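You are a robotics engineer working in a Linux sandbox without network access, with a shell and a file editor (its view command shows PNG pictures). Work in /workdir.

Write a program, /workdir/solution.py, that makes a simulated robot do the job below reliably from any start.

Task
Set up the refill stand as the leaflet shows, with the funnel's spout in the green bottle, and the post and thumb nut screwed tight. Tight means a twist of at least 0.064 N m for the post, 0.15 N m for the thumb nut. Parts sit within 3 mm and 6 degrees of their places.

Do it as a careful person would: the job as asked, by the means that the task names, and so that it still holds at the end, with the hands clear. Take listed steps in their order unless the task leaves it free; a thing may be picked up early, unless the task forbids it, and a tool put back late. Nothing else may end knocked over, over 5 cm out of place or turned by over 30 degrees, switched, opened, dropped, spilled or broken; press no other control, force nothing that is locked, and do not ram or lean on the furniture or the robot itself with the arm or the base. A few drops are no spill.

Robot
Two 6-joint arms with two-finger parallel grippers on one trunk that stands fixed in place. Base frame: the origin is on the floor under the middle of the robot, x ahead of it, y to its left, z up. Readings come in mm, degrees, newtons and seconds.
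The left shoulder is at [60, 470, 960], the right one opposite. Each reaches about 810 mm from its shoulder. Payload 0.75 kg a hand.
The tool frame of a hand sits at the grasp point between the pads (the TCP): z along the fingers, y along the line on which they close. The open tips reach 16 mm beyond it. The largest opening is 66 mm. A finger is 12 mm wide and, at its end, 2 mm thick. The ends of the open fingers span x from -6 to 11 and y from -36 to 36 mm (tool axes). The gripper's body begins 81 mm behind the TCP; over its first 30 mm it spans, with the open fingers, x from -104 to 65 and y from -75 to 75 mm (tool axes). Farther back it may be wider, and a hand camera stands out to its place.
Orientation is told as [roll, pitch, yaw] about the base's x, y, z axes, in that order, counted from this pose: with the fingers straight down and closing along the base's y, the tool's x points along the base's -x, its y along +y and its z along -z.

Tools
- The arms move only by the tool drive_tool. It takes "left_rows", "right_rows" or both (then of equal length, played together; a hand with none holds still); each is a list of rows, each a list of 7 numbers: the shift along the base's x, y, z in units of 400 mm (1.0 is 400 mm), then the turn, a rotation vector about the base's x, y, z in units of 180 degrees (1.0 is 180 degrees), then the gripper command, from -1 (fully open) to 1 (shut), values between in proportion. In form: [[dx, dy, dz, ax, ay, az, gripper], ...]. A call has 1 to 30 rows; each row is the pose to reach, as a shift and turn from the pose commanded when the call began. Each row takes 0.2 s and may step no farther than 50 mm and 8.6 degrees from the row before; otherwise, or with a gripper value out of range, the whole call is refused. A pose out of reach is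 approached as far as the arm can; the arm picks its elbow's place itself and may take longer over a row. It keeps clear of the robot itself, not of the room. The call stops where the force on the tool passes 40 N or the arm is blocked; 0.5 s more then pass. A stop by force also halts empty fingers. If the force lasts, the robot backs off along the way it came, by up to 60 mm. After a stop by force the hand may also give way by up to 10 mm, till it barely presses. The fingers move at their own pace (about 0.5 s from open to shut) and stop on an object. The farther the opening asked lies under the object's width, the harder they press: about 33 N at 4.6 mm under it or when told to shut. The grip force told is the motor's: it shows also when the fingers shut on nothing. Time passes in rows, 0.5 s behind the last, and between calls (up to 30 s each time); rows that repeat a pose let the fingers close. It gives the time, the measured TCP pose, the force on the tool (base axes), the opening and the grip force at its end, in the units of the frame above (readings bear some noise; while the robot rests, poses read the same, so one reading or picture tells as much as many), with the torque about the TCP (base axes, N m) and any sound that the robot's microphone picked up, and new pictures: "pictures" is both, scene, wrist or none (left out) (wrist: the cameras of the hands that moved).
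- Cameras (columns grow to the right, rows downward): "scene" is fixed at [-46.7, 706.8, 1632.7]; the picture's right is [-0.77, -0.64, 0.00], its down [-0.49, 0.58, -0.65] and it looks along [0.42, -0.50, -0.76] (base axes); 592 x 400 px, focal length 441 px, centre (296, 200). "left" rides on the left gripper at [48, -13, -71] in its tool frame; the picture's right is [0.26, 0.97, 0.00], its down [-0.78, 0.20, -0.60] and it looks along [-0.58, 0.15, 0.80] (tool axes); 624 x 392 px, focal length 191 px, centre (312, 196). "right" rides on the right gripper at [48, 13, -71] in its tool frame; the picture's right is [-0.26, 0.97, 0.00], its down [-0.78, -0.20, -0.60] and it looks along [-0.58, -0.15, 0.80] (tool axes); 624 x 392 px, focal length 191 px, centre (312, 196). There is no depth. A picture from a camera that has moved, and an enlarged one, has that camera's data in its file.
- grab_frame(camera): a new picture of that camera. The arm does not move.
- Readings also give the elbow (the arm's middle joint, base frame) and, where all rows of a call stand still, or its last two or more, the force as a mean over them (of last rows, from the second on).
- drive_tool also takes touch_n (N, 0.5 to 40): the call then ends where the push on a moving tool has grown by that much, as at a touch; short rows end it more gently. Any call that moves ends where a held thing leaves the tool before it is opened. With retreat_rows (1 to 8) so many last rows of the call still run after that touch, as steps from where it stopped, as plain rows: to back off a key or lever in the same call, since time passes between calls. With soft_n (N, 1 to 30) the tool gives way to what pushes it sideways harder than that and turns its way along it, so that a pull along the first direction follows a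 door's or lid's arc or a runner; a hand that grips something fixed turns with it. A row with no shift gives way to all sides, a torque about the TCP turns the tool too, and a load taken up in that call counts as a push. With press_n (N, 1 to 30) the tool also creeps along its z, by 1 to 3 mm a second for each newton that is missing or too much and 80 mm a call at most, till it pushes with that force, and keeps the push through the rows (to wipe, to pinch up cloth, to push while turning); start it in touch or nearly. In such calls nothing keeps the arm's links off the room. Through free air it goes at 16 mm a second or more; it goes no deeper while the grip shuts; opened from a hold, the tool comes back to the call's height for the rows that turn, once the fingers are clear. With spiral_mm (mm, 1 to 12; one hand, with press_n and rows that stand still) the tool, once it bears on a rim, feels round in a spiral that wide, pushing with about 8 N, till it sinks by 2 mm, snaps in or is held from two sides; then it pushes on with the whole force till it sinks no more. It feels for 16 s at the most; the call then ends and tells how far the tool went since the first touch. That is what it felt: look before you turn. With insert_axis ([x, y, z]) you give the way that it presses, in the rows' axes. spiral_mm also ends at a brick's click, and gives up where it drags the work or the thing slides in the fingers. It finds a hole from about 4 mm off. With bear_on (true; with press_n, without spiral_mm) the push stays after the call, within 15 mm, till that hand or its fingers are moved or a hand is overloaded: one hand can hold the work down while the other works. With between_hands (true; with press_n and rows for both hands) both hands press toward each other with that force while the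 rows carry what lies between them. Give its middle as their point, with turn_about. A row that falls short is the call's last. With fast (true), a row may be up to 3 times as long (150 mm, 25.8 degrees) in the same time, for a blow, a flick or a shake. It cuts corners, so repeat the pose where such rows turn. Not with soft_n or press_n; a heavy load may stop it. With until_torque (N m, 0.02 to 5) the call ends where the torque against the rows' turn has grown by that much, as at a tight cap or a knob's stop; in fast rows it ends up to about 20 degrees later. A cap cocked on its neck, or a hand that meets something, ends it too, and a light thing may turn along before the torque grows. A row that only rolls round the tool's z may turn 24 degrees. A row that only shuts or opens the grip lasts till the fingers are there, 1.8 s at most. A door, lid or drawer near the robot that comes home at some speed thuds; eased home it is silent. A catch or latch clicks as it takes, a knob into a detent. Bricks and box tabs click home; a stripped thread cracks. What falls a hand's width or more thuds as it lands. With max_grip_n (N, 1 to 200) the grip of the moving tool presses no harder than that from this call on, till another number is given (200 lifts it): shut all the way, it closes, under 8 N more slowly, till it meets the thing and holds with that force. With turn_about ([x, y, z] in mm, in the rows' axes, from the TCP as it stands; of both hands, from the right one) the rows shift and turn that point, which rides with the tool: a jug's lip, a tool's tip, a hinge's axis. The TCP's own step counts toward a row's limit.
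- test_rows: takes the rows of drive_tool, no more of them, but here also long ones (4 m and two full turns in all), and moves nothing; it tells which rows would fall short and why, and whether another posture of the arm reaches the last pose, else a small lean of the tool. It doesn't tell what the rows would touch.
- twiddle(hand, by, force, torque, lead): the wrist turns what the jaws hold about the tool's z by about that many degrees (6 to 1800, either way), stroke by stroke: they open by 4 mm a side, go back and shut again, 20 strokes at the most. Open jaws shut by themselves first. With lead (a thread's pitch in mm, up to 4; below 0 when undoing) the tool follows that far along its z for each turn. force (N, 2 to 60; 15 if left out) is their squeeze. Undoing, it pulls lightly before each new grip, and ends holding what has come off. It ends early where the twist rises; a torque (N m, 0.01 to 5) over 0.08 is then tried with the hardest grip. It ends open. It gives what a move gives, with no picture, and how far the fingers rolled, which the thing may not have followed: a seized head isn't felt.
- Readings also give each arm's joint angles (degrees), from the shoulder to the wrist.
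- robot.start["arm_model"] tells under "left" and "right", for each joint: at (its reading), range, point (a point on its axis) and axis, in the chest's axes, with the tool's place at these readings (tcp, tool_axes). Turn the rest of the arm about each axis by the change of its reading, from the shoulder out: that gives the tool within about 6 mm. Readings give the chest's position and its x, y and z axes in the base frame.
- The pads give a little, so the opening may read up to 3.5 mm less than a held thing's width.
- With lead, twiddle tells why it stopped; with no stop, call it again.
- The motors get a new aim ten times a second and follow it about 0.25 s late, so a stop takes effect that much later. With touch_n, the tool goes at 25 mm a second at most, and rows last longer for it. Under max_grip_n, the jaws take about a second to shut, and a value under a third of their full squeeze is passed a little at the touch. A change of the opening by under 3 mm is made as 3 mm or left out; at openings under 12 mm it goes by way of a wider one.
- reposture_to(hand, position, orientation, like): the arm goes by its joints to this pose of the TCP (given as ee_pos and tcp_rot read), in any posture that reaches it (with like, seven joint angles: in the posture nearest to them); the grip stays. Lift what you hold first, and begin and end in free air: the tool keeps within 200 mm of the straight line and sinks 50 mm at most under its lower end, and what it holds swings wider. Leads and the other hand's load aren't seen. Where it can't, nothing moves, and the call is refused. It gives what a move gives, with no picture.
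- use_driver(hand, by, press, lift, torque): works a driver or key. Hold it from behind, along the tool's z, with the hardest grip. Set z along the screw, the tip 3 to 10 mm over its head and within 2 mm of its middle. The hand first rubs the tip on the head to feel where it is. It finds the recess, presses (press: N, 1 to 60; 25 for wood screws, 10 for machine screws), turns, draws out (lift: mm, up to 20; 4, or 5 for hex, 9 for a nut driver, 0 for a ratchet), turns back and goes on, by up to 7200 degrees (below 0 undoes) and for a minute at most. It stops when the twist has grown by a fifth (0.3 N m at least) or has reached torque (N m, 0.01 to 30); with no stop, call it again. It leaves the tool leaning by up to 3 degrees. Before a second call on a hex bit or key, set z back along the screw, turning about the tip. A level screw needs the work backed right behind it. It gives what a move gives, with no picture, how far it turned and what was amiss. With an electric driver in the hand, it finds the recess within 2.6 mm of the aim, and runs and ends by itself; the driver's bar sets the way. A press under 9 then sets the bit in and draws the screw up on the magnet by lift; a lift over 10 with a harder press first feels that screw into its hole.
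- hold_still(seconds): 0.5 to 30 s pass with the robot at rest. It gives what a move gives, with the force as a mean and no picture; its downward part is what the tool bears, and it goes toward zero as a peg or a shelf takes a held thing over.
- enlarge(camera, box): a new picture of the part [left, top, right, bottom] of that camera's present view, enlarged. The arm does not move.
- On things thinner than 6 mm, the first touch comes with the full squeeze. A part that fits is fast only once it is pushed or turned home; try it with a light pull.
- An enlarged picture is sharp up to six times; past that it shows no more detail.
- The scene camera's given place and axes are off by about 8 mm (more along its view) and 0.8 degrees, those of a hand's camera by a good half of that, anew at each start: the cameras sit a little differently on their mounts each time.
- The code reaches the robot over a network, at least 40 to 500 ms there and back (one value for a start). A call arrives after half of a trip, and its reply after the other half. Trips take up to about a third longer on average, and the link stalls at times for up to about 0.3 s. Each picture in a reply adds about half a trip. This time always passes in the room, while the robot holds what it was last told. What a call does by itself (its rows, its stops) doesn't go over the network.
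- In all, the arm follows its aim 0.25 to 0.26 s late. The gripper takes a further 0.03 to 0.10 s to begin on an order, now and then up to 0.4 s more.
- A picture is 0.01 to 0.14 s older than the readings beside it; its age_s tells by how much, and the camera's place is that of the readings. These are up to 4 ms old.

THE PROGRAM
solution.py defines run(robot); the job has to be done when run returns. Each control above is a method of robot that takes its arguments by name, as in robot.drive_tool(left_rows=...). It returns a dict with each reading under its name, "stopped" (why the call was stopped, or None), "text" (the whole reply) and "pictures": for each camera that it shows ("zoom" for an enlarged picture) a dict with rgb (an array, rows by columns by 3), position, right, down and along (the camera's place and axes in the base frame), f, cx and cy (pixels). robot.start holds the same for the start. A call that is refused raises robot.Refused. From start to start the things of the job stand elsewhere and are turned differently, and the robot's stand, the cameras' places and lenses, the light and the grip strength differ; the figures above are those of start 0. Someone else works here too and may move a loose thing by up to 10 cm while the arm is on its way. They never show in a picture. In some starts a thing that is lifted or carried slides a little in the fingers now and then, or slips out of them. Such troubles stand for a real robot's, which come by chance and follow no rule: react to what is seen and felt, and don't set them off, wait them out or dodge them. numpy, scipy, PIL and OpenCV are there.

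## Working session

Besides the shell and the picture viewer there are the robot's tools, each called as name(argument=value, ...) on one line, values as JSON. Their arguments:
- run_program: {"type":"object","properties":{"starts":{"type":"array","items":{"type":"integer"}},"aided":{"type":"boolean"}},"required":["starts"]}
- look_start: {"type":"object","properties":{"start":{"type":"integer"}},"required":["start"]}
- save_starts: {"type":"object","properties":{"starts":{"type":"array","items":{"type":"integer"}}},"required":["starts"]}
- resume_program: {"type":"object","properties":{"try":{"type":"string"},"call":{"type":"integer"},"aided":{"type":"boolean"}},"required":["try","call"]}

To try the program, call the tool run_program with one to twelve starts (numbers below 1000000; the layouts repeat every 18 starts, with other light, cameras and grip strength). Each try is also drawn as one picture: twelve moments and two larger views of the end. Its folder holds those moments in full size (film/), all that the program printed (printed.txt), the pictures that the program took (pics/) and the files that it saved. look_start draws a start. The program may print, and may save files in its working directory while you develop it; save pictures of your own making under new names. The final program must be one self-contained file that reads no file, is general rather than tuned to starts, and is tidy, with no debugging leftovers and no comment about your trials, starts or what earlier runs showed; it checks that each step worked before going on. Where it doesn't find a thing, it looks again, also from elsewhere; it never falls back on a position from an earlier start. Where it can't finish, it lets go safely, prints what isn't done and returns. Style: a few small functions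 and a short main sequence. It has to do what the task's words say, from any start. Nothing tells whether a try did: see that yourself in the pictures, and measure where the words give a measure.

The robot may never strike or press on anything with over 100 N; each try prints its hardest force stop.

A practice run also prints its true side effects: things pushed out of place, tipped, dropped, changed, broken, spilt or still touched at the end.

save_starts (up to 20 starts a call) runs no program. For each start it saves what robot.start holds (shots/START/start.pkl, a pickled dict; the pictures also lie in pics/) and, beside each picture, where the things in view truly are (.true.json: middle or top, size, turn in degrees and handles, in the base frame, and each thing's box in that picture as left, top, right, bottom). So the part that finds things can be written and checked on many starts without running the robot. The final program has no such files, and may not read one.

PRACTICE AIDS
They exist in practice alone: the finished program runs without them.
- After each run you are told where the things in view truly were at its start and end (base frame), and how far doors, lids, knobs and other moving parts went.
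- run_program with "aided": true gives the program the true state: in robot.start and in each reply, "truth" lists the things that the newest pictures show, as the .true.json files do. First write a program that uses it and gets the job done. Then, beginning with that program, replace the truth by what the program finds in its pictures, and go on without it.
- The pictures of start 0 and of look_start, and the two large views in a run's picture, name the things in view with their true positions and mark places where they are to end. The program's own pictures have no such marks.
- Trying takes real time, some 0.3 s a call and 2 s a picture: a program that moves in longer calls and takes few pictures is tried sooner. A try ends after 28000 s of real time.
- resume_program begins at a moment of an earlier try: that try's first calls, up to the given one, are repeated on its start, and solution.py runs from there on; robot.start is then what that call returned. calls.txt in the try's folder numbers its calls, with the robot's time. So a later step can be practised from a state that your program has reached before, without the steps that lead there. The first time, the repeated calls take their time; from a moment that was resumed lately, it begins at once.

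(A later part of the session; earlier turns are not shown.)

```bash
cd /workdir && cat src/a_kin.py src/b_shapes.py src/c_vision.py
```

```text
"""Sets up the refill stand. Lengths are in mm, angles in degrees, poses are 4 x 4 matrices."""
import collections
import contextlib
import itertools

import cv2
import numpy as np
from scipy.optimize import least_squares
from scipy.spatial import ConvexHull, cKDTree
from scipy.spatial.transform import Rotation as Rot

norm = np.linalg.norm


def note(*words):
    pass


class Trouble(Exception):
    """A step did not work out; tells why, and which thing should be looked for anew."""

    def __init__(self, why, about=None):
        super().__init__(why)
        self.about = about


# ---------------------------------------------------------------- poses and the arms' kinematics

UP = np.array([0., 0., 1.])
DOWN = np.diag([-1., 1., -1.])
SHOULDER = {'left': np.array([60., 470., 960.]), 'right': np.array([60., -470., 960.])}
SIDES, OTHER = ('left', 'right'), {'left': 'right', 'right': 'left'}
UPPER, BEND, FORE, HAND = 305.85, 11.23, 300., 199.8
Q_MIN = np.array([-170, -95, 30, -165, 16, -165.])
Q_MAX = np.array([170, 65, 165, 165, 120, 165.])
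STIFFNESS = np.array([1.15, 4, 3, 1.1, 1.5, .2])  # N m a degree


def turn(vector):
    return Rot.from_rotvec(vector, degrees=True).as_matrix()


def rz(a):
    c, s = np.cos(np.radians(a)), np.sin(np.radians(a))
    return np.array([[c, -s, 0], [s, c, 0], [0, 0, 1]])


def ry(a):
    c, s = np.cos(np.radians(a)), np.sin(np.radians(a))
    return np.array([[c, 0, s], [0, 1, 0], [-s, 0, c]])


def pose(p=(0, 0, 0), R=np.eye(3)):
    T = np.eye(4)
    T[:3, :3], T[:3, 3] = R, p
    return T


def inv(T):
    return pose(-T[:3, :3].T @ T[:3, 3], T[:3, :3].T)


def apply(T, points):
    return np.asarray(points) @ T[:3, :3].T + T[:3, 3]


def shift(T, d):
    return pose(T[:3, 3] + d, T[:3, :3])


def nudge(T, d):
    return pose(T[:3, 3] + d[:3], turn(d[3:]) @ T[:3, :3])


def between(A, B):
    return np.r_[B[:3, 3] - A[:3, 3], Rot.from_matrix(B[:3, :3] @ A[:3, :3].T).as_rotvec(degrees=True)]


def carry(J, lever):
    """The motions J (six rows) as they are felt at the end of a lever."""
    return np.vstack([J[:3] + np.radians(np.cross(J[3:].T, lever)).T, J[3:]])


def bearing(v):
    return np.degrees(np.arctan2(v[1], v[0]))


def angle(a, b):
    return np.degrees(np.arccos(np.clip(a @ b / norm(a) / norm(b), -1, 1)))


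def swing(a, b):
    """The least turn that takes direction a to b."""
    axis = np.cross(a, b)
    return turn(axis / (norm(axis) + 1e-12) * angle(a, b))


def wrap(a):
    return (a + 180) % 360 - 180


def aim(azimuth, tilt=0):
    """A tool that points down, its fingers swung by tilt toward azimuth and its camera on the other side."""
    return rz(azimuth) @ ry(180 - tilt)


def links(side, q):
    """The elbow's and the wrist's places, the tool's pose and the joints' axes."""
    base = rz(q[0])
    elbow = SHOULDER[side] + base @ ry(q[1] + BEND)[:, 2] * UPPER
    fore = base @ ry(q[1] + q[2])
    wrist = elbow + fore[:, 2] * FORE
    rolled = fore @ rz(q[3])
    R = rolled @ ry(q[4]) @ rz(q[5])
    axes = np.array([UP, base[:, 1], base[:, 1], fore[:, 2], rolled[:, 1], R[:, 2]])
    return elbow, wrist, pose(wrist + R[:, 2] * HAND, R), axes


def forward(side, q):
    return links(side, q)[2]


def jacobian(side, q):
    """The tool's motion per degree of each joint, and the share of the arm's weight that each joint bears."""
    elbow, wrist, T, axes = links(side, q)
    pivots = np.array([SHOULDER[side], SHOULDER[side], elbow, wrist, wrist, wrist])
    masses = np.array([(SHOULDER[side] + elbow) / 2, (elbow + wrist) / 2, wrist + T[:3, 2] * 80])
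    levers = np.array([(masses[k:] - p).sum(0) for k, p in zip((0, 0, 1, 2, 2, 2), pivots)])
    load = (np.cross(UP, levers) * axes).sum(1) / 600
    return np.hstack([np.radians(np.cross(axes, T[:3, 3] - pivots)), axes]).T, load


def bending(side, q, direction):
    """For each newton pushed in this direction: how far the soft joints give, and the tool with them."""
    J = jacobian(side, q)[0][:3]
    bend = np.degrees(J.T @ direction) / 1000 / STIFFNESS
    return bend, direction @ J @ bend


def inverse(side, T):
    """The joint angles for a tool pose; out of reach, those of the stretched arm."""
    w = T[:3, 3] - T[:3, 2] * HAND - SHOULDER[side]
    c = np.clip((w @ w - UPPER ** 2 - FORE ** 2) / (2 * UPPER * FORE), -1, 1)
    bend = np.arccos(c)
    lean = np.arctan2(np.hypot(w[0], w[1]), w[2]) - np.arctan2(FORE * np.sin(bend), UPPER + FORE * c)
    q = np.degrees([np.arctan2(w[1], w[0]), lean, bend]) + [0, -BEND, BEND]
    M = (rz(q[0]) @ ry(q[1] + q[2])).T @ T[:3, :3]
    wrist = np.arctan2(M[1, 2], M[0, 2]), np.arccos(np.clip(M[2, 2], -1, 1)), np.arctan2(M[2, 1], -M[2, 0])
    return np.r_[q, np.degrees(wrist)]


def leeway(q):
    """How far the joint nearest to the end of its useful range is from it."""
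    return min((q - Q_MIN).min(), (Q_MAX - q).min())


# ---------------------------------------------------------------- the shapes of the things and of the hand

TABLE, BOARD = 750., 6.
STUD, RECESS = -50., 28.


def lathe(*profile, x=0., y=0.):
    """A body of revolution; the profile is a run of (radius, height)."""
    return 'lathe', np.array([x, y, 0.]), np.array(profile, float)


def box(x0, x1, y0, y1, z0, z1, bevel=0.5):
    return 'box', np.array([[x0, y0, z0], [x1, y1, z1]], float), bevel


SHAPES = {
    'post board': [box(-95, 95, -105, 105, 0, 6, 2.4),
                   lathe((12, 6), (10.4, 6), (10.4, 50.4), (7.4, 50.8), (7.4, 6), x=-45, y=65)],
    'funnel board': [box(-105, 105, -105, 105, 0, 6, 2.4),
                     lathe((22, 6), (20.2, 6), (20.2, 61.3), (15.4, 61.3), (15.4, 6), x=55, y=60)],
    'leaflet': [box(0, 1.5, -210, 210, 0, 297)],
    'foot': [box(-85, 85, -50, 50, 0, 16, 1.8),
             lathe((6, 16.5), (3.9, 16.5), (3.9, 29.3), (3, 30.3), (0, 30.3), x=STUD),
             lathe((40, 16), (31.3, 16), (29.8, 14.5), (29.8, 10), (0, 10), x=RECESS)],
    'post': [lathe((0, 0), (6, 0), (6, 143.4), (5.4, 144), (4, 144), (4, 165), (3, 166), (0, 166))],
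    'sleeve': [lathe((6.5, 0), (11, 0), (11, 117.4), (10.4, 118), (7.5, 118), (6.5, 117), (6.5, 0))],
    'cup': [lathe((0, 0), (28, 0), (29, 1), (29, 23.3), (28.3, 24), (20.9, 24), (19.6, 22.7), (19.6, 4), (0, 4))],
    'bottle': [lathe((0, 0), (17, 0), (19, 2), (19, 78.5), (18.6, 79.9), (9.7, 80.2), (9.7, 92), (7.9, 91.7),
                     (7.9, 70), (0, 70))],
    'ring arm': [lathe((6.4, 0), (13.3, 0), (14, 0.7), (14, 29.4), (13.4, 30), (6.4, 29.5), (6.4, 0)),
                 lathe((15.5, 0), (23, 0), (23, 10), (15.5, 10), (15.5, 0), x=RECESS - STUD),
                 box(12, 57, -8, 8, 0, 11.3)],
    'thumb nut': [lathe((4.3, 0), (14, 0), (14, 13.2), (13.2, 14), (5.1, 14), (4.3, 13.2), (4.3, 0))],
    'funnel': [lathe((0, 0), (3.8, 0), (4.6, 22), (14.8, 38), (14.8, 46), (16.8, 46), (29, 70), (29, 84),
                     (26.6, 83.5), (26.6, 70.3), (13, 48), (0, 30))],
    'strainer': [lathe((0, 0), (25, 0), (26.1, 1.1), (26.1, 9.5), (29, 9.5), (29, 21), (25, 21), (23.9, 19.9),
                       (23.9, 2), (22, 2), (22, 1), (0, 1))],
    'lid': [lathe((0, 0), (23.3, 0), (23.3, 7.4), (29, 7.4), (29, 9.4), (28.6, 9.8), (6.7, 9.8), (6.7, 17.2), (9, 17.2),
                  (9, 27), (8, 28), (0, 28))],
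}
BOARDS = 'post board', 'funnel board'

FINGER_EDGES = np.array([[(-1.6, -0.07, 16), (-23, 5.85, -45)], [(-1.6, -0.07, 16), (8.4, 0, 16.1)],
                         [(8.15, 2.03, 16), (14.2, 15.11, -14)]])
FINGER = [np.array([(-2, 0, 16), (8.5, 0, 16), (8.5, 2, 16), (-2, 2, 16), (-23.5, 5.8, -46), (15.5, 17, -18),
                    (17.5, 5, -46), (-17, 5, -70), (17.5, 5, -62)]),
          np.array([(15.5, 16, -16), (17.5, 30, -24), (18.5, 38, -32), (18.5, 39, -42), (18.5, 30, -62),
                    (17.5, 5, -62), (-17, 5, -70), (-17, 35, -38)])]
PALM = [np.array(list(itertools.product(*span)), float) for span in (
    [(-24, 34), (-76, 76), (-101, -78)], [(-115, 0), (-25, 25), (-140, -93)], [(30, 66), (-26, 26), (-90, -63)],
    [(-40, 40), (-40, 40), (-230, -95)])]


def surface(shape, step):
    """Points all over a shape, about step apart."""
    out = []
    for kind, a, b in shape:
        if kind == 'box':
            out += itertools.product(*(np.linspace(lo, hi, int((hi - lo) / step) + 2) for lo, hi in a.T))
            continue
        for p, q in zip(b, b[1:]):
            for r, z in np.linspace(p, q, int(norm(q - p) / step) + 1, endpoint=False):
                around = np.linspace(0, 2 * np.pi, 4 * int(1.6 * r / step + 1), endpoint=False)
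                out += list(a + np.c_[r * np.cos(around), r * np.sin(around), z + 0 * around])
    return np.array(out)


SKIN = {name: surface(shape, 20 if name == 'leaflet' else 8) for name, shape in SHAPES.items()}


# ---------------------------------------------------------------- edges in pictures

def lathe_edges(profile, eye, step):
    run = np.diff(profile, axis=0)
    length = norm(run, axis=1)
    normal = run[:, ::-1] * [1, -1] / length[:, None]
    away, toward = np.hypot(eye[0], eye[1]) + 1e-6, np.arctan2(eye[1], eye[0])
    out = []
    for k, (r, z) in enumerate(profile):
        a = np.linspace(0, 2 * np.pi, max(10, int(2 * np.pi * r / step)) * (r > 0), endpoint=False)
        sides = normal[max(k - 1, 0):k + 1]
        facing = np.outer(away * np.cos(a - toward) - r, sides[:, 0]) + (eye[2] - z) * sides[:, 1] > 0
        outline = facing[:, 0] != facing[:, -1]
        keep = outline | (facing.all(1) & (sides[0] @ sides[-1] < 0.9))
        c, s, (wide, high) = np.cos(a[keep]), np.sin(a[keep]), sides.mean(0) * 0.2
        out.append(np.c_[r * c, r * s, z + 0 * c, -s, c, 0 * c, wide * c, wide * s, high + 0 * c, outline[keep]])
    for k, (nr, nz) in enumerate(normal):
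        c = (nr * profile[k, 0] + nz * (profile[k, 1] - eye[2])) / (nr * away) if nr > 0.05 else 2
        if abs(c) < 1:
            n = int(length[k] / step) + 1
            r, z = (profile[k] + np.outer((np.arange(n) + 0.5) / n, run[k])).T
            for a in toward + np.arccos(c) * np.array([-1, 1]):
                radial = np.array([np.cos(a), np.sin(a), 0])
                rest = np.r_[(radial * run[k, 0] + UP * run[k, 1]) / length[k], (radial * nr + UP * nz) * 0.2, 1]
                out.append(np.c_[np.outer(r, radial) + np.outer(z, UP), np.tile(rest, (n, 1))])
    return np.vstack(out)


def box_edges(corners, bevel, eye, step):
    out = [np.zeros((0, 10))]
    for along, a, b in itertools.product(range(3), (0, 1), (0, 1)):
        i, j = (along + 1) % 3, (along + 2) % 3
        p, sign, bulge = np.zeros((3, 3))
        sign[i], sign[j], p[i], p[j] = 2 * a - 1, 2 * b - 1, corners[a, i], corners[b, j]
        p -= sign * bevel
        sight = (eye - p) * sign
        if (sight[i] > 0) != (sight[j] > 0):
            lo, hi = corners[:, along] + [bevel + 1, -bevel - 1]
            n = int(abs(hi - lo) / step) + 1
            bulge[i], bulge[j] = abs(sight[j]), abs(sight[i])
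            points = np.tile(p + sign * bulge * bevel / norm(bulge), (n, 1))
            points[:, along] = lo + (hi - lo) * (np.arange(n) + 0.5) / n
            out.append(np.c_[points, np.tile(np.r_[np.eye(3)[along], sign * 0.8, 1], (n, 1))])
    return np.vstack(out)


def edges(name, eye, step):
    """A thing's edges as seen from eye. A row holds a point, its tangent, a hair outward and 1 for an outline."""
    return np.vstack([lathe_edges(b, eye - a, step) + np.r_[a, np.zeros(7)] if kind == 'lathe'
                      else box_edges(a, b, eye, step) for kind, a, b in SHAPES[name]])


def lathe_hit(profile, eye, rays):
    best = np.full(len(rays), np.inf)
    flat, cross = (rays[:, :2] ** 2).sum(1), rays[:, :2] @ eye[:2]
    near = np.nonzero(eye[:2] @ eye[:2] - cross ** 2 / flat < profile[:, 0].max() ** 2)[0]
    if len(near):
        flat, cross, dz = flat[near, None], cross[near, None], rays[near, 2:]
        (r0, z0), (widen, rise) = profile[:-1].T, np.diff(profile, axis=0).T
        rise = np.where(rise == 0, 0.01, rise)
        slope = widen / rise
        at = r0 + slope * (eye[2] - z0)
        A, B, C = flat - (slope * dz) ** 2, cross - at * slope * dz, eye[:2] @ eye[:2] - at ** 2
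        root = B * B - A * C
        t = (-B + np.sqrt(np.abs(root)) * np.array([-1, 1])[:, None, None]) / A
        share = (eye[2] + t * dz - z0) / rise
        t[(root < 0) | (share < 0) | (share > 1) | (t < 0)] = np.inf
        best[near] = t.min((0, 2))
    return best


def first_hit(name, T, eye, rays):
    """How far along each ray, in ray lengths, the thing at pose T is first met."""
    eye, rays = apply(inv(T), eye), rays @ T[:3, :3]
    rays, best = np.where(np.abs(rays) < 1e-9, 1e-9, rays), np.inf
    for kind, a, b in SHAPES[name]:
        if kind == 'box':
            core = a + np.array([[0.4], [-0.4]]) * b - [[0, 0, 0], [0, 0, 6 * (name == 'foot')]]
            t = (core[:, None] - eye) / rays
            enter, leave = t.min(0).max(1), t.max(0).min(1)
            best = np.minimum(best, np.where((enter < leave) & (enter > 0), enter, np.inf))
        else:
            best = np.minimum(best, lathe_hit(b, eye - a, rays))
    return best


def sample(image, uv):
    uv = uv.astype(np.float32)
    return cv2.remap(image, uv[..., 0], uv[..., 1], cv2.INTER_LINEAR, borderMode=cv2.BORDER_REPLICATE)


class Picture:
    """A hand camera's picture, with the motor angles at which it was taken."""

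    def __init__(self, shot, side, motors):
        self.rgb, self.side, self.motors = shot['rgb'], side, motors
        self.soft = cv2.GaussianBlur(np.sqrt(self.rgb.astype(np.float32) + 6) * 16, (0, 0), 0.7)
        self.f, self.centre = shot['f'], np.array([shot['cx'], shot['cy']]) - 0.5
        self.size = np.array(self.rgb.shape[1::-1])
        self.free, self.shares = np.ones(self.rgb.shape[:2], np.uint8), None

    def pixels(self, local):
        return self.centre + self.f * local[..., :2] / np.maximum(local[..., 2:], 1e-3)

    def shows(self, uv, margin=3):
        inside = ((uv > margin) & (uv < self.size - 1 - margin)).all(-1)
        at = np.clip(uv, 0, self.size - 1).round().astype(int)
        return inside & (self.free[at[..., 1], at[..., 0]] > 0)

    def mask_fingers(self, mount, gap):
        for side, hull in itertools.product((-1, 1), FINGER):
            uv = self.pixels(apply(inv(mount), (hull + [0, gap / 2, 0]) * [1, side, 1]))
            cv2.fillConvexPoly(self.free, cv2.convexHull(np.clip(uv, -2e4, 2e4).round().astype(np.int32)), 0)
        self.free = cv2.erode(self.free, np.ones((3, 3), np.uint8), iterations=2 + int(self.f / 300))
        return self

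    def peaks(self, uv, normal, reach):
        """Where, within reach pixels across each edge point, the colour steps, and how clearly; a mesh counts little."""
        line = uv[:, None] + normal[:, None] * np.arange(-reach - 1, reach + 2)[:, None]
        along = normal[:, None, ::-1] * [1, -1] * (2.5 if self.f > 330 else 1)
        colour = sum(sample(self.soft, line + k * along) for k in range(-2, 3)) / 5
        step = colour[:, 2:] - colour[:, :-2]
        grey = step.mean(2, keepdims=True)
        strength = np.sqrt(grey[..., 0] ** 2 + 2 * ((step - grey) ** 2).sum(2)) * self.shows(line[:, 1:-1], 1)
        a, b, c = strength[:, :-2], strength[:, 1:-1], strength[:, 2:]
        peak = (b > a) & (b >= c) & (a > 0) & (c > 0)
        offset = np.arange(1 - reach, reach) + 0.5 * (a - c) / np.minimum(a - 2 * b + c, -1e-6) * peak
        weight = peak * np.clip((b - 2.5) / 10, 0, 1) * (0.6 + 0.4 * np.minimum(b / 60, 1))
        crowd = cv2.boxFilter(weight, -1, (25, 1), normalize=False, borderType=cv2.BORDER_CONSTANT)
        return offset, weight / np.maximum(1, crowd / 2.7) ** 3


def visible_edges(pic, camera, name, world):
    """The edges of a thing that a picture should show, and their normals in it; world holds all poses."""
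    T, eye = world[name], camera[:3, 3]
    e = edges(name, apply(inv(T), eye), max(0.6, 4 * norm(eye - apply(T, SKIN[name].mean(0))) / pic.f))
    local = inv(camera) @ T
    p = apply(local, e[:, :3])
    e = e[(p[:, 2] > 15) & pic.shows(pic.pixels(p))]
    for other in world:
        if len(e):
            rays = apply(T, e[:, :3] + e[:, 6:9]) - eye
            e = e[first_hit(other, world[other], eye, rays) > 1 - 0.5 / norm(rays, axis=1)]
    d = pic.pixels(apply(local, e[:, :3] + 0.1 * e[:, 3:6])) - pic.pixels(apply(local, e[:, :3]))
    return e, d[:, ::-1] * [1, -1] / (norm(d, axis=1, keepdims=True) + 1e-9)


def finger_outline(pic, mount, gap):
    """Points on the fingers' outlines, their pixels and their outward normals there."""
    line = np.repeat([0, 1, 2], (30, 8, 20))
    share = np.r_[np.linspace(.06, .94, 30), np.linspace(.2, .8, 8), np.linspace(.08, .92, 20)][:, None]
    run = (FINGER_EDGES[:, 1] - FINGER_EDGES[:, 0])[line]
    outward = np.array([(-.3, -1, 0), (0, -.5, 1), (1, 1, 0)])[line]
    P, run, outward = (np.vstack([v * [1, -1, 1], v])
                       for v in (FINGER_EDGES[line, 0] + run * share + [0, gap / 2, 0], run, outward))
    uv, ahead, out = (pic.pixels(apply(inv(mount), P + d)) for d in (0, run / 100, outward))
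    normal = (ahead - uv)[:, ::-1] * [1, -1]
    return P, uv, normal * (np.sign((normal * (out - uv)).sum(1)) / norm(normal, axis=1))[:, None]


def find_mount(pics, gap, nominal):
    """The camera's true pose in the tool frame, from the open fingers, and the share of their outline found."""
    P, _, normal = finger_outline(pics[0], nominal, gap)
    shifts = np.mgrid[-12:13, -12:13, -12:13].reshape(3, -1).T
    uv, grey = pics[0].pixels(apply(inv(nominal), P - shifts[:, None])), pics[0].soft.mean(2)
    contrast = sample(grey, uv + 2 * normal) - sample(grey, uv - 2 * normal)
    d = np.r_[shifts[np.clip(contrast, -25, 25).sum(1).argmax()], 0., 0, 0]
    for width in (1., .6, .4, .3, .2, .2):
        seen = []
        for pic in pics:
            P, uv, normal = finger_outline(pic, nudge(nominal, d), gap)
            offset, w = pic.peaks(uv, normal, 20)
            w = w * np.exp(-0.5 * (offset / np.hypot(width * pic.f / 90, 0.7)) ** 2)
            ok, place = w.sum(1) > 0.2, (uv * normal).sum(1) + (w * offset).sum(1) / (w.sum(1) + 1e-9)
            seen.append((pic, P[ok], normal[ok], place[ok]))
        d = least_squares(lambda v: np.concatenate([v / [3, 3, 3, .3, .3, .3]] + [
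            (pic.pixels(apply(inv(nudge(nominal, v)), P)) * n).sum(1) - at for pic, P, n, at in seen]),
            d, loss='soft_l1').x
    return nudge(nominal, d), len(seen[0][1]) / len(uv)
```

```bash
cd /workdir && cat src/d_belief.py src/f_find.py
```

```text
# ---------------------------------------------------------------- where the things and the hands truly are

LIKE, SURE = 0.45, 0.62
WANDER = np.array([.6, .6, .6, .13, .13, .13])
ARM_SPREAD = np.r_[1.5, 1.5, 1.5, 3.5, 2, 4, .4, 1.5, 2.5, 2.5, 6, 6, 5, .4, .4, 1.5, WANDER]


def true_tool(side, motors, errors):
    """The tool's pose at these motor angles, and how it moves with the arm's errors.

    The errors are the joints' offsets, their sag, the base's shift and lean, the hand's length and a local rest."""
    load = jacobian(side, motors)[1]
    q = motors + errors[:6] + load * np.r_[0, errors[6:10], 0]
    J, T = jacobian(side, q)[0], forward(side, q)
    base = carry(np.eye(6)[:, :5], T[:3, 3] - SHOULDER[side])
    B = np.c_[J, (J * load)[:, 1:5], base, np.r_[T[:3, 2], 0, 0, 0], np.eye(6)]
    return nudge(T, B[:, 10:] @ errors[10:]), B


class Belief:
    """A Kalman filter over both arms' errors and the poses of all things; a thing may ride on a hand or a thing."""

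    def __init__(self):
        spreads = {**{side: ARM_SPREAD for side in SHOULDER}, **{name: np.ones(6) for name in SHAPES}}
        ends = np.cumsum([len(s) for s in spreads.values()])
        self.slot = {name: np.arange(end - len(s), end) for (name, s), end in zip(spreads.items(), ends)}
        self.x, self.P = np.zeros(ends[-1]), np.diag(np.concatenate(list(spreads.values())) ** 2)
        self.anchor, self.motors, self.mount, self.looked_at = {}, {}, {}, {}

    def __contains__(self, name):
        return name in SHOULDER or name in self.anchor and self.anchor[name][0] in (None, *SHOULDER, *self.anchor)

    def __getitem__(self, name):
        return self.locate(name)[0]

    def world(self):
        return {name: self[name] for name in self.anchor if name in self}

    def locate(self, name, motors=None):
        """The pose of a thing or a hand, and how it moves with the state."""
        J, k = np.zeros((6, len(self.x))), self.slot[name]
        if name in SHOULDER:
            T, J[:, k] = true_tool(name, self.motors[name] if motors is None else motors, self.x[k])
            return T, J
        if name not in self.anchor:
            raise Trouble('the %s is not found' % name, name)
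        parent, local = self.anchor[name]
        base, J = self.locate(parent) if parent else (np.eye(4), J)
        T = base @ nudge(local, self.x[k])
        J = carry(J, T[:3, 3] - base[:3, 3])
        J[:, k] = np.kron(np.eye(2), base[:3, :3])
        return T, J

    def family(self, name):
        """A thing and all that ride on it."""
        return [name] + [n for n, (parent, _) in self.anchor.items() if parent == name]

    def camera(self, pic):
        (T, J), mount = self.locate(pic.side, pic.motors), self.mount[pic.side]
        return T @ mount, carry(J, T[:3, :3] @ mount[:3, 3])

    def put(self, name, T, spread, parent=None):
        """Starts a thing anew at T; the spread is along and about its parent's axes."""
        k = self.slot[name]
        self.anchor[name] = parent, inv(self[parent]) @ T if parent else T
        self.x[k] = self.P[k] = self.P[:, k] = 0
        self.loosen(name, spread)

    def move(self, name, T):
        """Moves a thing, and what rides on it, without changing how sure its pose is."""
        parent, local = self.anchor[name]
        self.x[self.slot[name]] = between(local, inv(self[parent]) @ T if parent else T)

    def strays(self, name, spread):
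        """The six ways in which a thing may stray by this spread; in a hand, it turns about the pads."""
        parent, local = self.anchor.get(name, (None, None))
        return carry(np.diag(spread), local[:3, 3] - 8 * UP if parent in SHOULDER else np.zeros(3))

    def loosen(self, name, spread):
        k, ways = self.slot[name][-6:], self.strays(name, spread)
        self.P[np.ix_(k, k)] += ways @ ways.T

    def state(self):
        return self.x.copy(), self.P.copy(), dict(self.anchor)

    def restore(self, state):
        self.x, self.P, self.anchor = state[0].copy(), state[1].copy(), dict(state[2])

    def age(self, side):
        """Lets an arm's local error wander by as much as the arm has moved since its last look."""
        k, moved = self.slot[side][-6:], norm(self.motors[side] - self.looked_at.get(side, 0))
        kept = 0.97 * np.exp(-moved / 50)
        self.x[k] *= kept
        self.P[k] *= kept
        self.P[:, k] *= kept
        self.loosen(side, WANDER * np.sqrt(1 - kept ** 2))
        self.looked_at[side] = self.motors[side]

    def motors_for(self, side, T):
        """The motor angles that truly bring the tool to T."""
        errors, q = self.x[self.slot[side]], inverse(side, T)
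        B = true_tool(side, q - errors[:6], errors)[1]
        q = inverse(side, nudge(T, -B[:, 10:] @ errors[10:])) - errors[:6]
        return q - jacobian(side, q)[1] * np.r_[0, errors[6:10], 0]


def middle(belief, name):
    return apply(belief[name], SKIN[name].mean(0))


class Trace:
    """A thing's edges in one picture, with the colour steps near each."""

    def __init__(self, belief, pic, name, world, camera):
        self.pic, self.name = pic, name
        self.e, self.normal = visible_edges(pic, camera[0], name, world)
        if len(self.e):
            self.at, D, self.scale = self.project(belief.locate(name), camera)
            self.doubt = np.sqrt(((D @ belief.P) * D).sum(1).mean()) / self.scale

    def project(self, thing, camera):
        """How far along their normals the edges lie, how that moves with the state, and the pixels per mm."""
        (T, J), (C, Jc) = thing, camera
        P = apply(T, self.e[:, :3])
        local = apply(inv(C), P)
        z, self.uv = local[:, 2:], self.pic.pixels(local)
        d = self.pic.f / z * np.c_[self.normal, -(self.normal * local[:, :2]).sum(1) / z[:, 0]] @ C[:3, :3].T
        D = np.c_[d, np.radians(np.cross(P - T[:3, 3], d))] @ (J - carry(Jc, T[:3, 3] - C[:3, 3]))
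        return (self.uv * self.normal).sum(1), D, self.pic.f / np.median(z)

    def gather(self, width):
        offset, self.weight = self.pic.peaks(self.uv, self.normal, int(min(2.5 * width * self.scale, 62)) + 12)
        self.place, self.width = self.at[:, None] + offset, width

    def pull(self, belief, camera, narrowing):
        """The normal equations by which the colour steps pull on the state."""
        at, D, scale = self.project(belief.locate(self.name), camera)
        width, miss = max(0.2, self.width * narrowing) * scale, self.place - at[:, None]
        w = self.weight * np.exp(-0.5 * (miss / np.hypot(width, 0.7)) ** 2)
        total = w.sum(1) + 1e-9
        self.found = total / (total + 0.15)
        W = self.found * (0.5 + 0.5 * self.e[:, 9]) / (0.25 + 0.25 * width ** 2) / max(1, len(at) / 50)
        return D.T @ (D * W[:, None]), D.T @ (W * (w * miss).sum(1) / total)


def fit(belief, pics, names, widest=16):
    """Updates the belief till the things' edges lie on the pictures'; gives each one's share of outline found."""
    prior, info = belief.x.copy(), np.linalg.inv(belief.P)
    for stage in range(5):
        world, cameras = belief.world(), {p: belief.camera(p) for p in pics}
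        traces = [t for t in (Trace(belief, p, n, world, cameras[p]) for p in pics for n in names) if len(t.e) > 5]
        for t in traces:
            t.gather(min(1.3 * t.doubt + 0.3, widest) / 3 ** stage)
        last = all(t.width < 0.5 for t in traces)
        for narrowing in np.geomspace(1, 0.33, 5):
            H, g, cameras = info.copy(), info @ (prior - belief.x), {p: belief.camera(p) for p in pics}
            for t in traces:
                dH, dg = t.pull(belief, cameras[t.pic], narrowing)
                H, g = H + dH, g + dg
            belief.x += np.linalg.solve(H, g) * (1 if last else 1.3)
        if last:
            break
    belief.P = np.linalg.inv(H)
    found = {n: np.concatenate([t.found[t.e[:, 9] > 0] for t in traces if t.name == n] + [[]]) for n in names}
    return {n: f.mean() for n, f in found.items() if len(f) >= 15}


def observe(belief, pics, names, widest=16):
    """Like fit, but what does not look as it should is left out of the update."""
    before, names = belief.state(), [n for n in names if n in belief]
    scores = fit(belief, pics, names, widest)
    good = [n for n in scores if scores[n] > LIKE]
    if len(good) < len(scores):
        belief.restore(before)
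        scores.update(fit(belief, pics, good, widest))
    return scores


def likeness(belief, scores, name, unseen=0):
    """How well a thing and those that ride on it look as they should."""
    shares = [scores[n] for n in belief.family(name) if n in scores]
    return (np.mean(shares) + shares[0]) / 2 if shares else unseen


def search(belief, pics, name, spread):
    """Fits a thing from several starts round its believed pose. Gives the best score and state; changes nothing."""
    start, best, ways = belief.state(), (-1, None), belief.strays(name, spread).T[np.greater(spread, 3)]
    for seed in [np.zeros(6), *ways, *-ways]:
        if best[0] < 0.72:
            belief.loosen(name, spread)
            belief.x[belief.slot[name]] += 1.3 * seed
            score = likeness(belief, fit(belief, pics, belief.family(name), 6), name)
            best = max(best, (score, belief.state()), key=lambda b: b[0])
            belief.restore(start)
    return best


# ---------------------------------------------------------------- finding the things

# Mean and spread of log(red / green), log(blue / green) and log(brightness).
TINTS = {'wood': (.37, -.85, 4.5, .055, .2, .3), 'board': (-.11, 0, 4.6, .03, .03, .25),
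         'teal': (-.23, -.07, 4.5, .06, .04, .3), 'black': (.02, -.09, 3.5, .08, .08, .3),
         'grey': (0, -.08, 4.25, .04, .04, .22), 'white': (.03, -.14, 4.95, .04, .05, .3),
         'glare': (0, -.03, 5.5, .05, .15, .12), 'red': (.74, -.19, 4.4, .2, .1, .45),
         'yellow': (.19, -.9, 4.8, .055, .35, .5), 'green': (-.45, -.67, 4.1, .15, .17, .4),
         'brass': (.29, -1.1, 3.85, .09, .25, .27), 'blue': (-.4, .35, 4.2, .12, .12, .5)}
LOOKS = {'post board': ['board'], 'funnel board': ['board'], 'leaflet': ['white', 'glare'], 'foot': ['teal'],
         'post': ['grey', 'white', 'glare', 'black'], 'sleeve': ['black'], 'cup': ['yellow'], 'bottle': ['green'],
         'ring arm': ['red'], 'thumb nut': ['yellow', 'glare', 'brass'], 'funnel': ['white', 'glare', 'grey'],
         'strainer': ['blue'], 'lid': ['grey']}
# The ways in which things rest, as they are laid out and, besides, after a fall.
RESTS = {'leaflet': [ry(29)], 'bottle': [ry(0), ry(90)], 'funnel': [ry(0), ry(71)], 'thumb nut': [ry(0), ry(22)]}
FALLEN = {'post': [ry(90)], 'sleeve': [ry(90)], 'cup': [ry(90), ry(180)], 'thumb nut': [ry(90)], 'funnel': [ry(180)],
          'strainer': [ry(90), ry(180)], 'lid': [ry(138.5), ry(180)],
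          'ring arm': [ry(pitch) @ turn([roll, 0, 0]) for pitch, roll in ((-6.6, 90), (-6.6, -90), (12.9, 180))]}
YAWS = {'leaflet': range(-30, 31, 3), 'foot': range(0, 360, 6), 'ring arm': range(0, 360, 8),
        **{board: range(-120, -59, 4) for board in BOARDS}}
REGIONS = {'post board': ((240, 560), (-450, -150)), 'funnel board': ((240, 560), (0, 350)),
           'leaflet': ((500, 800), (-150, 400))}
WORKTOP = (190, 680), (-600, 460)


def floor_at(belief, places):
    """The height of the table, a board or the foot under each place."""
    height = np.full(np.shape(places)[:-1], TABLE)
    for slab in filter(belief.__contains__, (*BOARDS, 'foot')):
        corner = SHAPES[slab][0][1][1]
        height[(np.abs(apply(inv(belief[slab]), places)) < corner)[..., :2].all(-1)] = TABLE + corner[2]
    return height


def grid(x, y, step):
    return np.mgrid[x[0]:x[1] + 0.1:step, y[0]:y[1] + 0.1:step, 0:1].reshape(3, -1).T


def read(pic, camera, image, points, unseen=0):
    """An image's values where the picture shows these points."""
    uv = pic.pixels(apply(inv(camera), points)).reshape(-1, 2)
    values, shown = np.full((len(uv),) + image.shape[2:], unseen, np.float32), np.nonzero(pic.shows(uv))[0]
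    for k in range(0, len(shown), 30000):
        values[shown[k:k + 30000]] = sample(image, uv[None, shown[k:k + 30000]])[0]
    return values.reshape(points.shape[:-1] + image.shape[2:])


def tint_shares(pic, camera):
    """How likely each pixel is to have each tint. The table and the boards tell the camera's colour cast."""
    r, g, b = np.log(cv2.GaussianBlur(pic.rgb.astype(np.float32), (0, 0), 0.9) + 8).transpose(2, 0, 1)
    x, tints = np.dstack([r - g, b - g, (r + g + b) / 3]), np.array(list(TINTS.values()), np.float32)
    top = read(pic, camera, x, grid((250, 500), (-450, 350), 6) + TABLE * UP)
    for width in (2, 1.5, 1):
        miss = top[:, None] - tints[:2, :3]
        w = np.exp(-0.5 * ((miss / tints[:2, 3:] / width) ** 2).sum(2))[..., None] / tints[:2, 3:] ** 2
        cast = (w * miss).sum((0, 1)) / (w.sum((0, 1)) + 10 / tints[1, 3:] ** 2)
        x, top = x - cast, top - cast
    like = np.array([np.exp(-0.5 * (((x - t[:3]) / t[3:]) ** 2).sum(2)) for t in tints])
    return dict(zip(TINTS, like / (like.sum(0) + 0.02)))


class Clues:
    """What a wide picture tells of one thing: where its colour is, and where edges are."""

    def __init__(self, belief, pic, name):
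        self.belief, self.pic, self.name, self.camera = belief, pic, name, belief.camera(pic)[0]
        pic.shares = pic.shares or tint_shares(pic, self.camera)
        size = np.ptp(SKIN[name], axis=0).max()
        self.step, blur = 3 + size / 35, 1 + size / 140
        self.blinds = {n: T for n, T in belief.world().items() if n != 'leaflet' and name in GRIPS}
        self.colour = sum(pic.shares[t] for t in LOOKS[name])
        self.blob = self.colour * (1 - 0.7 * cv2.blur(self.colour, (int(size * 2),) * 2))
        soft = cv2.GaussianBlur(pic.soft, (0, 0), blur)
        gv, gu = np.gradient(3 * soft - 2 * soft.mean(2, keepdims=True), axis=(0, 1))
        doubled = np.dstack([(gu * gu - gv * gv).mean(2), 2 * (gu * gv).mean(2)])
        strength = norm(doubled, axis=2, keepdims=True) + 1e-6
        self.edges = doubled / strength * np.minimum(np.sqrt(strength) * blur / 7, 1)

    def at(self, image, points, unseen=0):
        return read(self.pic, self.camera, image, points, unseen)

    def places(self, rest):
        """Where, over the table and before the leaflet, the thing's middle may be."""
        places, eye, shares = grid(*REGIONS.get(self.name, WORKTOP), self.step), self.camera[:3, 3], self.pic.shares
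        height = SKIN[self.name] @ rest[2]
        places[:, 2] = TABLE
        if self.name not in REGIONS:
            places[:, 2] = floor_at(self.belief, places)
            top = cv2.blur(shares['wood'] + shares['board'] + shares['teal'], (61, 61))
            places = places[self.at(top, places, 1) > 0.2] + UP * (height.mean() - height.min())
            places = places[self.at(cv2.dilate(self.blob, np.ones((11, 11))), places) > 0.25]
            if 'leaflet' in self.belief:
                return places[first_hit('leaflet', self.belief['leaflet'], eye, places - eye) > 1.03]
            return places
        return places + UP * (height.mean() - height.min())

    def guesses(self, rests):
        """Poses in which the thing would cover most of its colour."""
        middle, out = SKIN[self.name].mean(0), []
        body, sign = SKIN[self.name][np.linspace(0, len(SKIN[self.name]) - 1, 50).astype(int)], np.ones(50)
        if self.name == 'leaflet':
            body = np.array(list(itertools.product([0], np.linspace(-228, 228, 16), (-18, 14, 50))))
            sign = np.where((np.abs(body[:, 1]) < 210) & (body[:, 2] > 0), 1., -1.)
        for rest in rests:
            places, found = self.places(rest), []
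            yaws = YAWS.get(self.name, range(0, 360, 12) if abs(rest[2, 2]) < 0.99 else [0])
            for R in (rz(yaw) @ rest for yaw in yaws if len(places)):
                cover = self.at(self.blob, places[:, None] + (body - middle) @ R.T, 0.15) @ sign
                for _ in range(2 if len(yaws) > 1 else 10):
                    k = cover.argmax()
                    found.append((cover[k], pose(places[k] - R @ middle, R)))
                    cover[norm(places - places[k], axis=1) < 25] = 0
            out += [T for cover, T in sorted(found, key=lambda f: -f[0])[:40] if cover > 0.5 * max(f[0] for f in found)]
        return out

    def support(self, T, shifts):
        """The sum of how well edges and colour bear out the thing's edges, for each shift of T; and their weight."""
        e, normal = visible_edges(self.pic, self.camera, self.name, {**self.blinds, self.name: T})
        weight, outline = 0.4 + 0.6 * e[:, 9], e[e[:, 9] > 0]
        doubled = np.c_[normal[:, 0] ** 2 - normal[:, 1] ** 2, 2 * normal.prod(1)] * weight[:, None]
        hair = outline[:, 6:9] / norm(outline[:, 6:9], axis=1, keepdims=True) * self.step / 1.5
        inside, outside = (self.at(self.colour, apply(T, outline[:, :3] + d) + shifts) for d in (-hair, hair))
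        along = (self.at(self.edges, apply(T, e[:, :3]) + shifts) * doubled).sum((1, 2))
        return 0.6 * along + 0.4 * (inside * (1 - 0.6 * outside)).mean(1) * weight.sum() if len(outline) else 0 * along, weight.sum()

    def inner_colour(self, T):
        """How much of the thing's colour there is at each point just inside its outline."""
        e = visible_edges(self.pic, self.camera, self.name, {**self.blinds, self.name: T})[0]
        e = e[e[:, 9] > 0]
        return self.at(self.colour, apply(T, e[:, :3] - e[:, 6:9] / norm(e[:, 6:9], axis=1, keepdims=True) * self.step / 1.5))


def clues(belief, pics, name):
    return [Clues(belief, pic, name) for pic in pics]


def rank(views, guesses, reach=3):
    """The guessed poses, each shifted by a few steps to where it fits best, with their scores; the likeliest first."""
    span = -reach * views[0].step, reach * views[0].step
    shifts, tried, ranked = grid(span, span, views[0].step / 2)[:, None], [], []
    for T in guesses:
        if all(np.abs(between(T, G) / [8, 8, 8, 1, 1, 1]).max() > 1 for G in tried):
            tried.append(T)
            votes = [view.support(T, shifts) for view in views]
            score = sum(v[0] for v in votes) / (sum(v[1] for v in votes) + 10)
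            ranked.append((score.max(), shift(T, shifts[score.argmax(), 0])))
    return sorted(ranked, key=lambda r: -r[0])


def tie(belief, pics, name):
    """Brings the errors of the arm that took the pictures roughly into line with a thing that the other arm found."""
    (T, J), (C, Jc) = belief.locate(name), belief.camera(pics[0])
    score, seen = rank(clues(belief, pics, name), [T], 7)[0]
    D = (J - carry(Jc, T[:3, 3] - C[:3, 3]))[:2]
    note('tie', score, (seen - T)[:2, 3])
    belief.x += belief.P @ D.T @ np.linalg.solve(D @ belief.P @ D.T, (seen - T)[:2, 3]) * (score > 0.33)
    observe(belief, pics, [name], 5)


def grown(name, T, by):
    """A thing's skin at pose T, moved outward from its middle."""
    outward = SKIN[name] - SKIN[name].mean(0)
    return apply(T, SKIN[name] + by * outward / norm(outward, axis=1, keepdims=True))


def rest_spread(belief, name, T):
    """How far a thing may be off a guess: little in height and lean where it stands on a level floor."""
    if name in BOARDS or abs(T[2, 2]) > 0.99 and not np.ptp(floor_at(belief, grown(name, T, 6))):
        return [30, 30, 0.3, 0.3, 0.3, 8]
    return [30, 30, 3, 8, 8, 8]


def overlaps(belief, name):
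    """Whether a part would take up the room of another thing, or lie within one."""
    world, around = {n: T for n, T in belief.world().items() if n != name}, [rz(a)[:, 0] for a in range(0, 360, 60)]
    others = np.vstack([apply(T, SKIN[n]) for n, T in world.items()])
    gaps = cKDTree(others[others[:, 2] > TABLE + BOARD + 3]).query(apply(belief[name], SKIN[name]))[0]
    return (gaps < 4.5).mean() > 0.3 or any(
        first_hit(n, T, middle(belief, name), np.array(around)).max() < 60 for n, T in world.items())


def plausible(belief, views, name):
    """1 for a thing that has its colour; less where it lacks it, and for a part that would be sunk into the floor."""
    colour, core = np.concatenate([view.inner_colour(belief[name]) for view in views]), grown(name, belief[name], -3)
    sunk = (np.minimum(floor_at(belief, core), TABLE + BOARD) - core[:, 2]).max() * (name in GRIPS)
    return min(1, 0.6 + 2 * colour.sum() / max(1, len(colour))) * np.interp(sunk, [1.5, 4.5], [1, 0.78])


def find(belief, pics, name, hints=(), fallen=False):
    """Searches the pictures for a thing, round the hinted poses first, and puts it into the belief if it is found."""
    belief.anchor.pop(name, None)
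    start, best, views = belief.state(), (0.5 + 0.05 * fallen, None), clues(belief, pics, name)
    for T in hints:
        belief.put(name, T, np.full(6, 0.5))
        share, state = search(belief, pics, name, [2, 2, 3.5, 7, 7, 3] if fallen else [1.5, 1.5, 2, 1.5, 1.5, 3])
        belief.restore(state)
        note('hint', name, share, plausible(belief, views, name))
        best = max(best, (share * plausible(belief, views, name), state), key=lambda b: b[0])
        belief.restore(start)
    rests, to_beat = RESTS.get(name, [ry(0)]) + FALLEN.get(name, []) * fallen, best[0] + 0.07 * bool(best[1])
    settled = best[0] > SURE + (0.06 if fallen else -0.08)
    ranked = [] if settled else rank(views, [T for view in views for T in view.guesses(rests)])
    for score, T in ranked[:4 + 4 * fallen]:
        if score > max(0.33, 0.85 * ranked[0][0]):
            belief.put(name, T, rest_spread(belief, name, T))
            share = likeness(belief, fit(belief, pics, belief.family(name), 3 + np.ptp(SKIN[name], axis=0).max() / 50), name)
            share *= min(1, 0.5 + score) * plausible(belief, views, name)
            if share > max(best[0], to_beat) and not (name in GRIPS and overlaps(belief, name)):
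                best = share, belief.state()
            belief.restore(start)
    belief.restore(best[1] or start)
    note('find', name, np.array([r[0] for r in ranked[:4]]), round(best[0], 2))
    return best[0] * bool(best[1])
```

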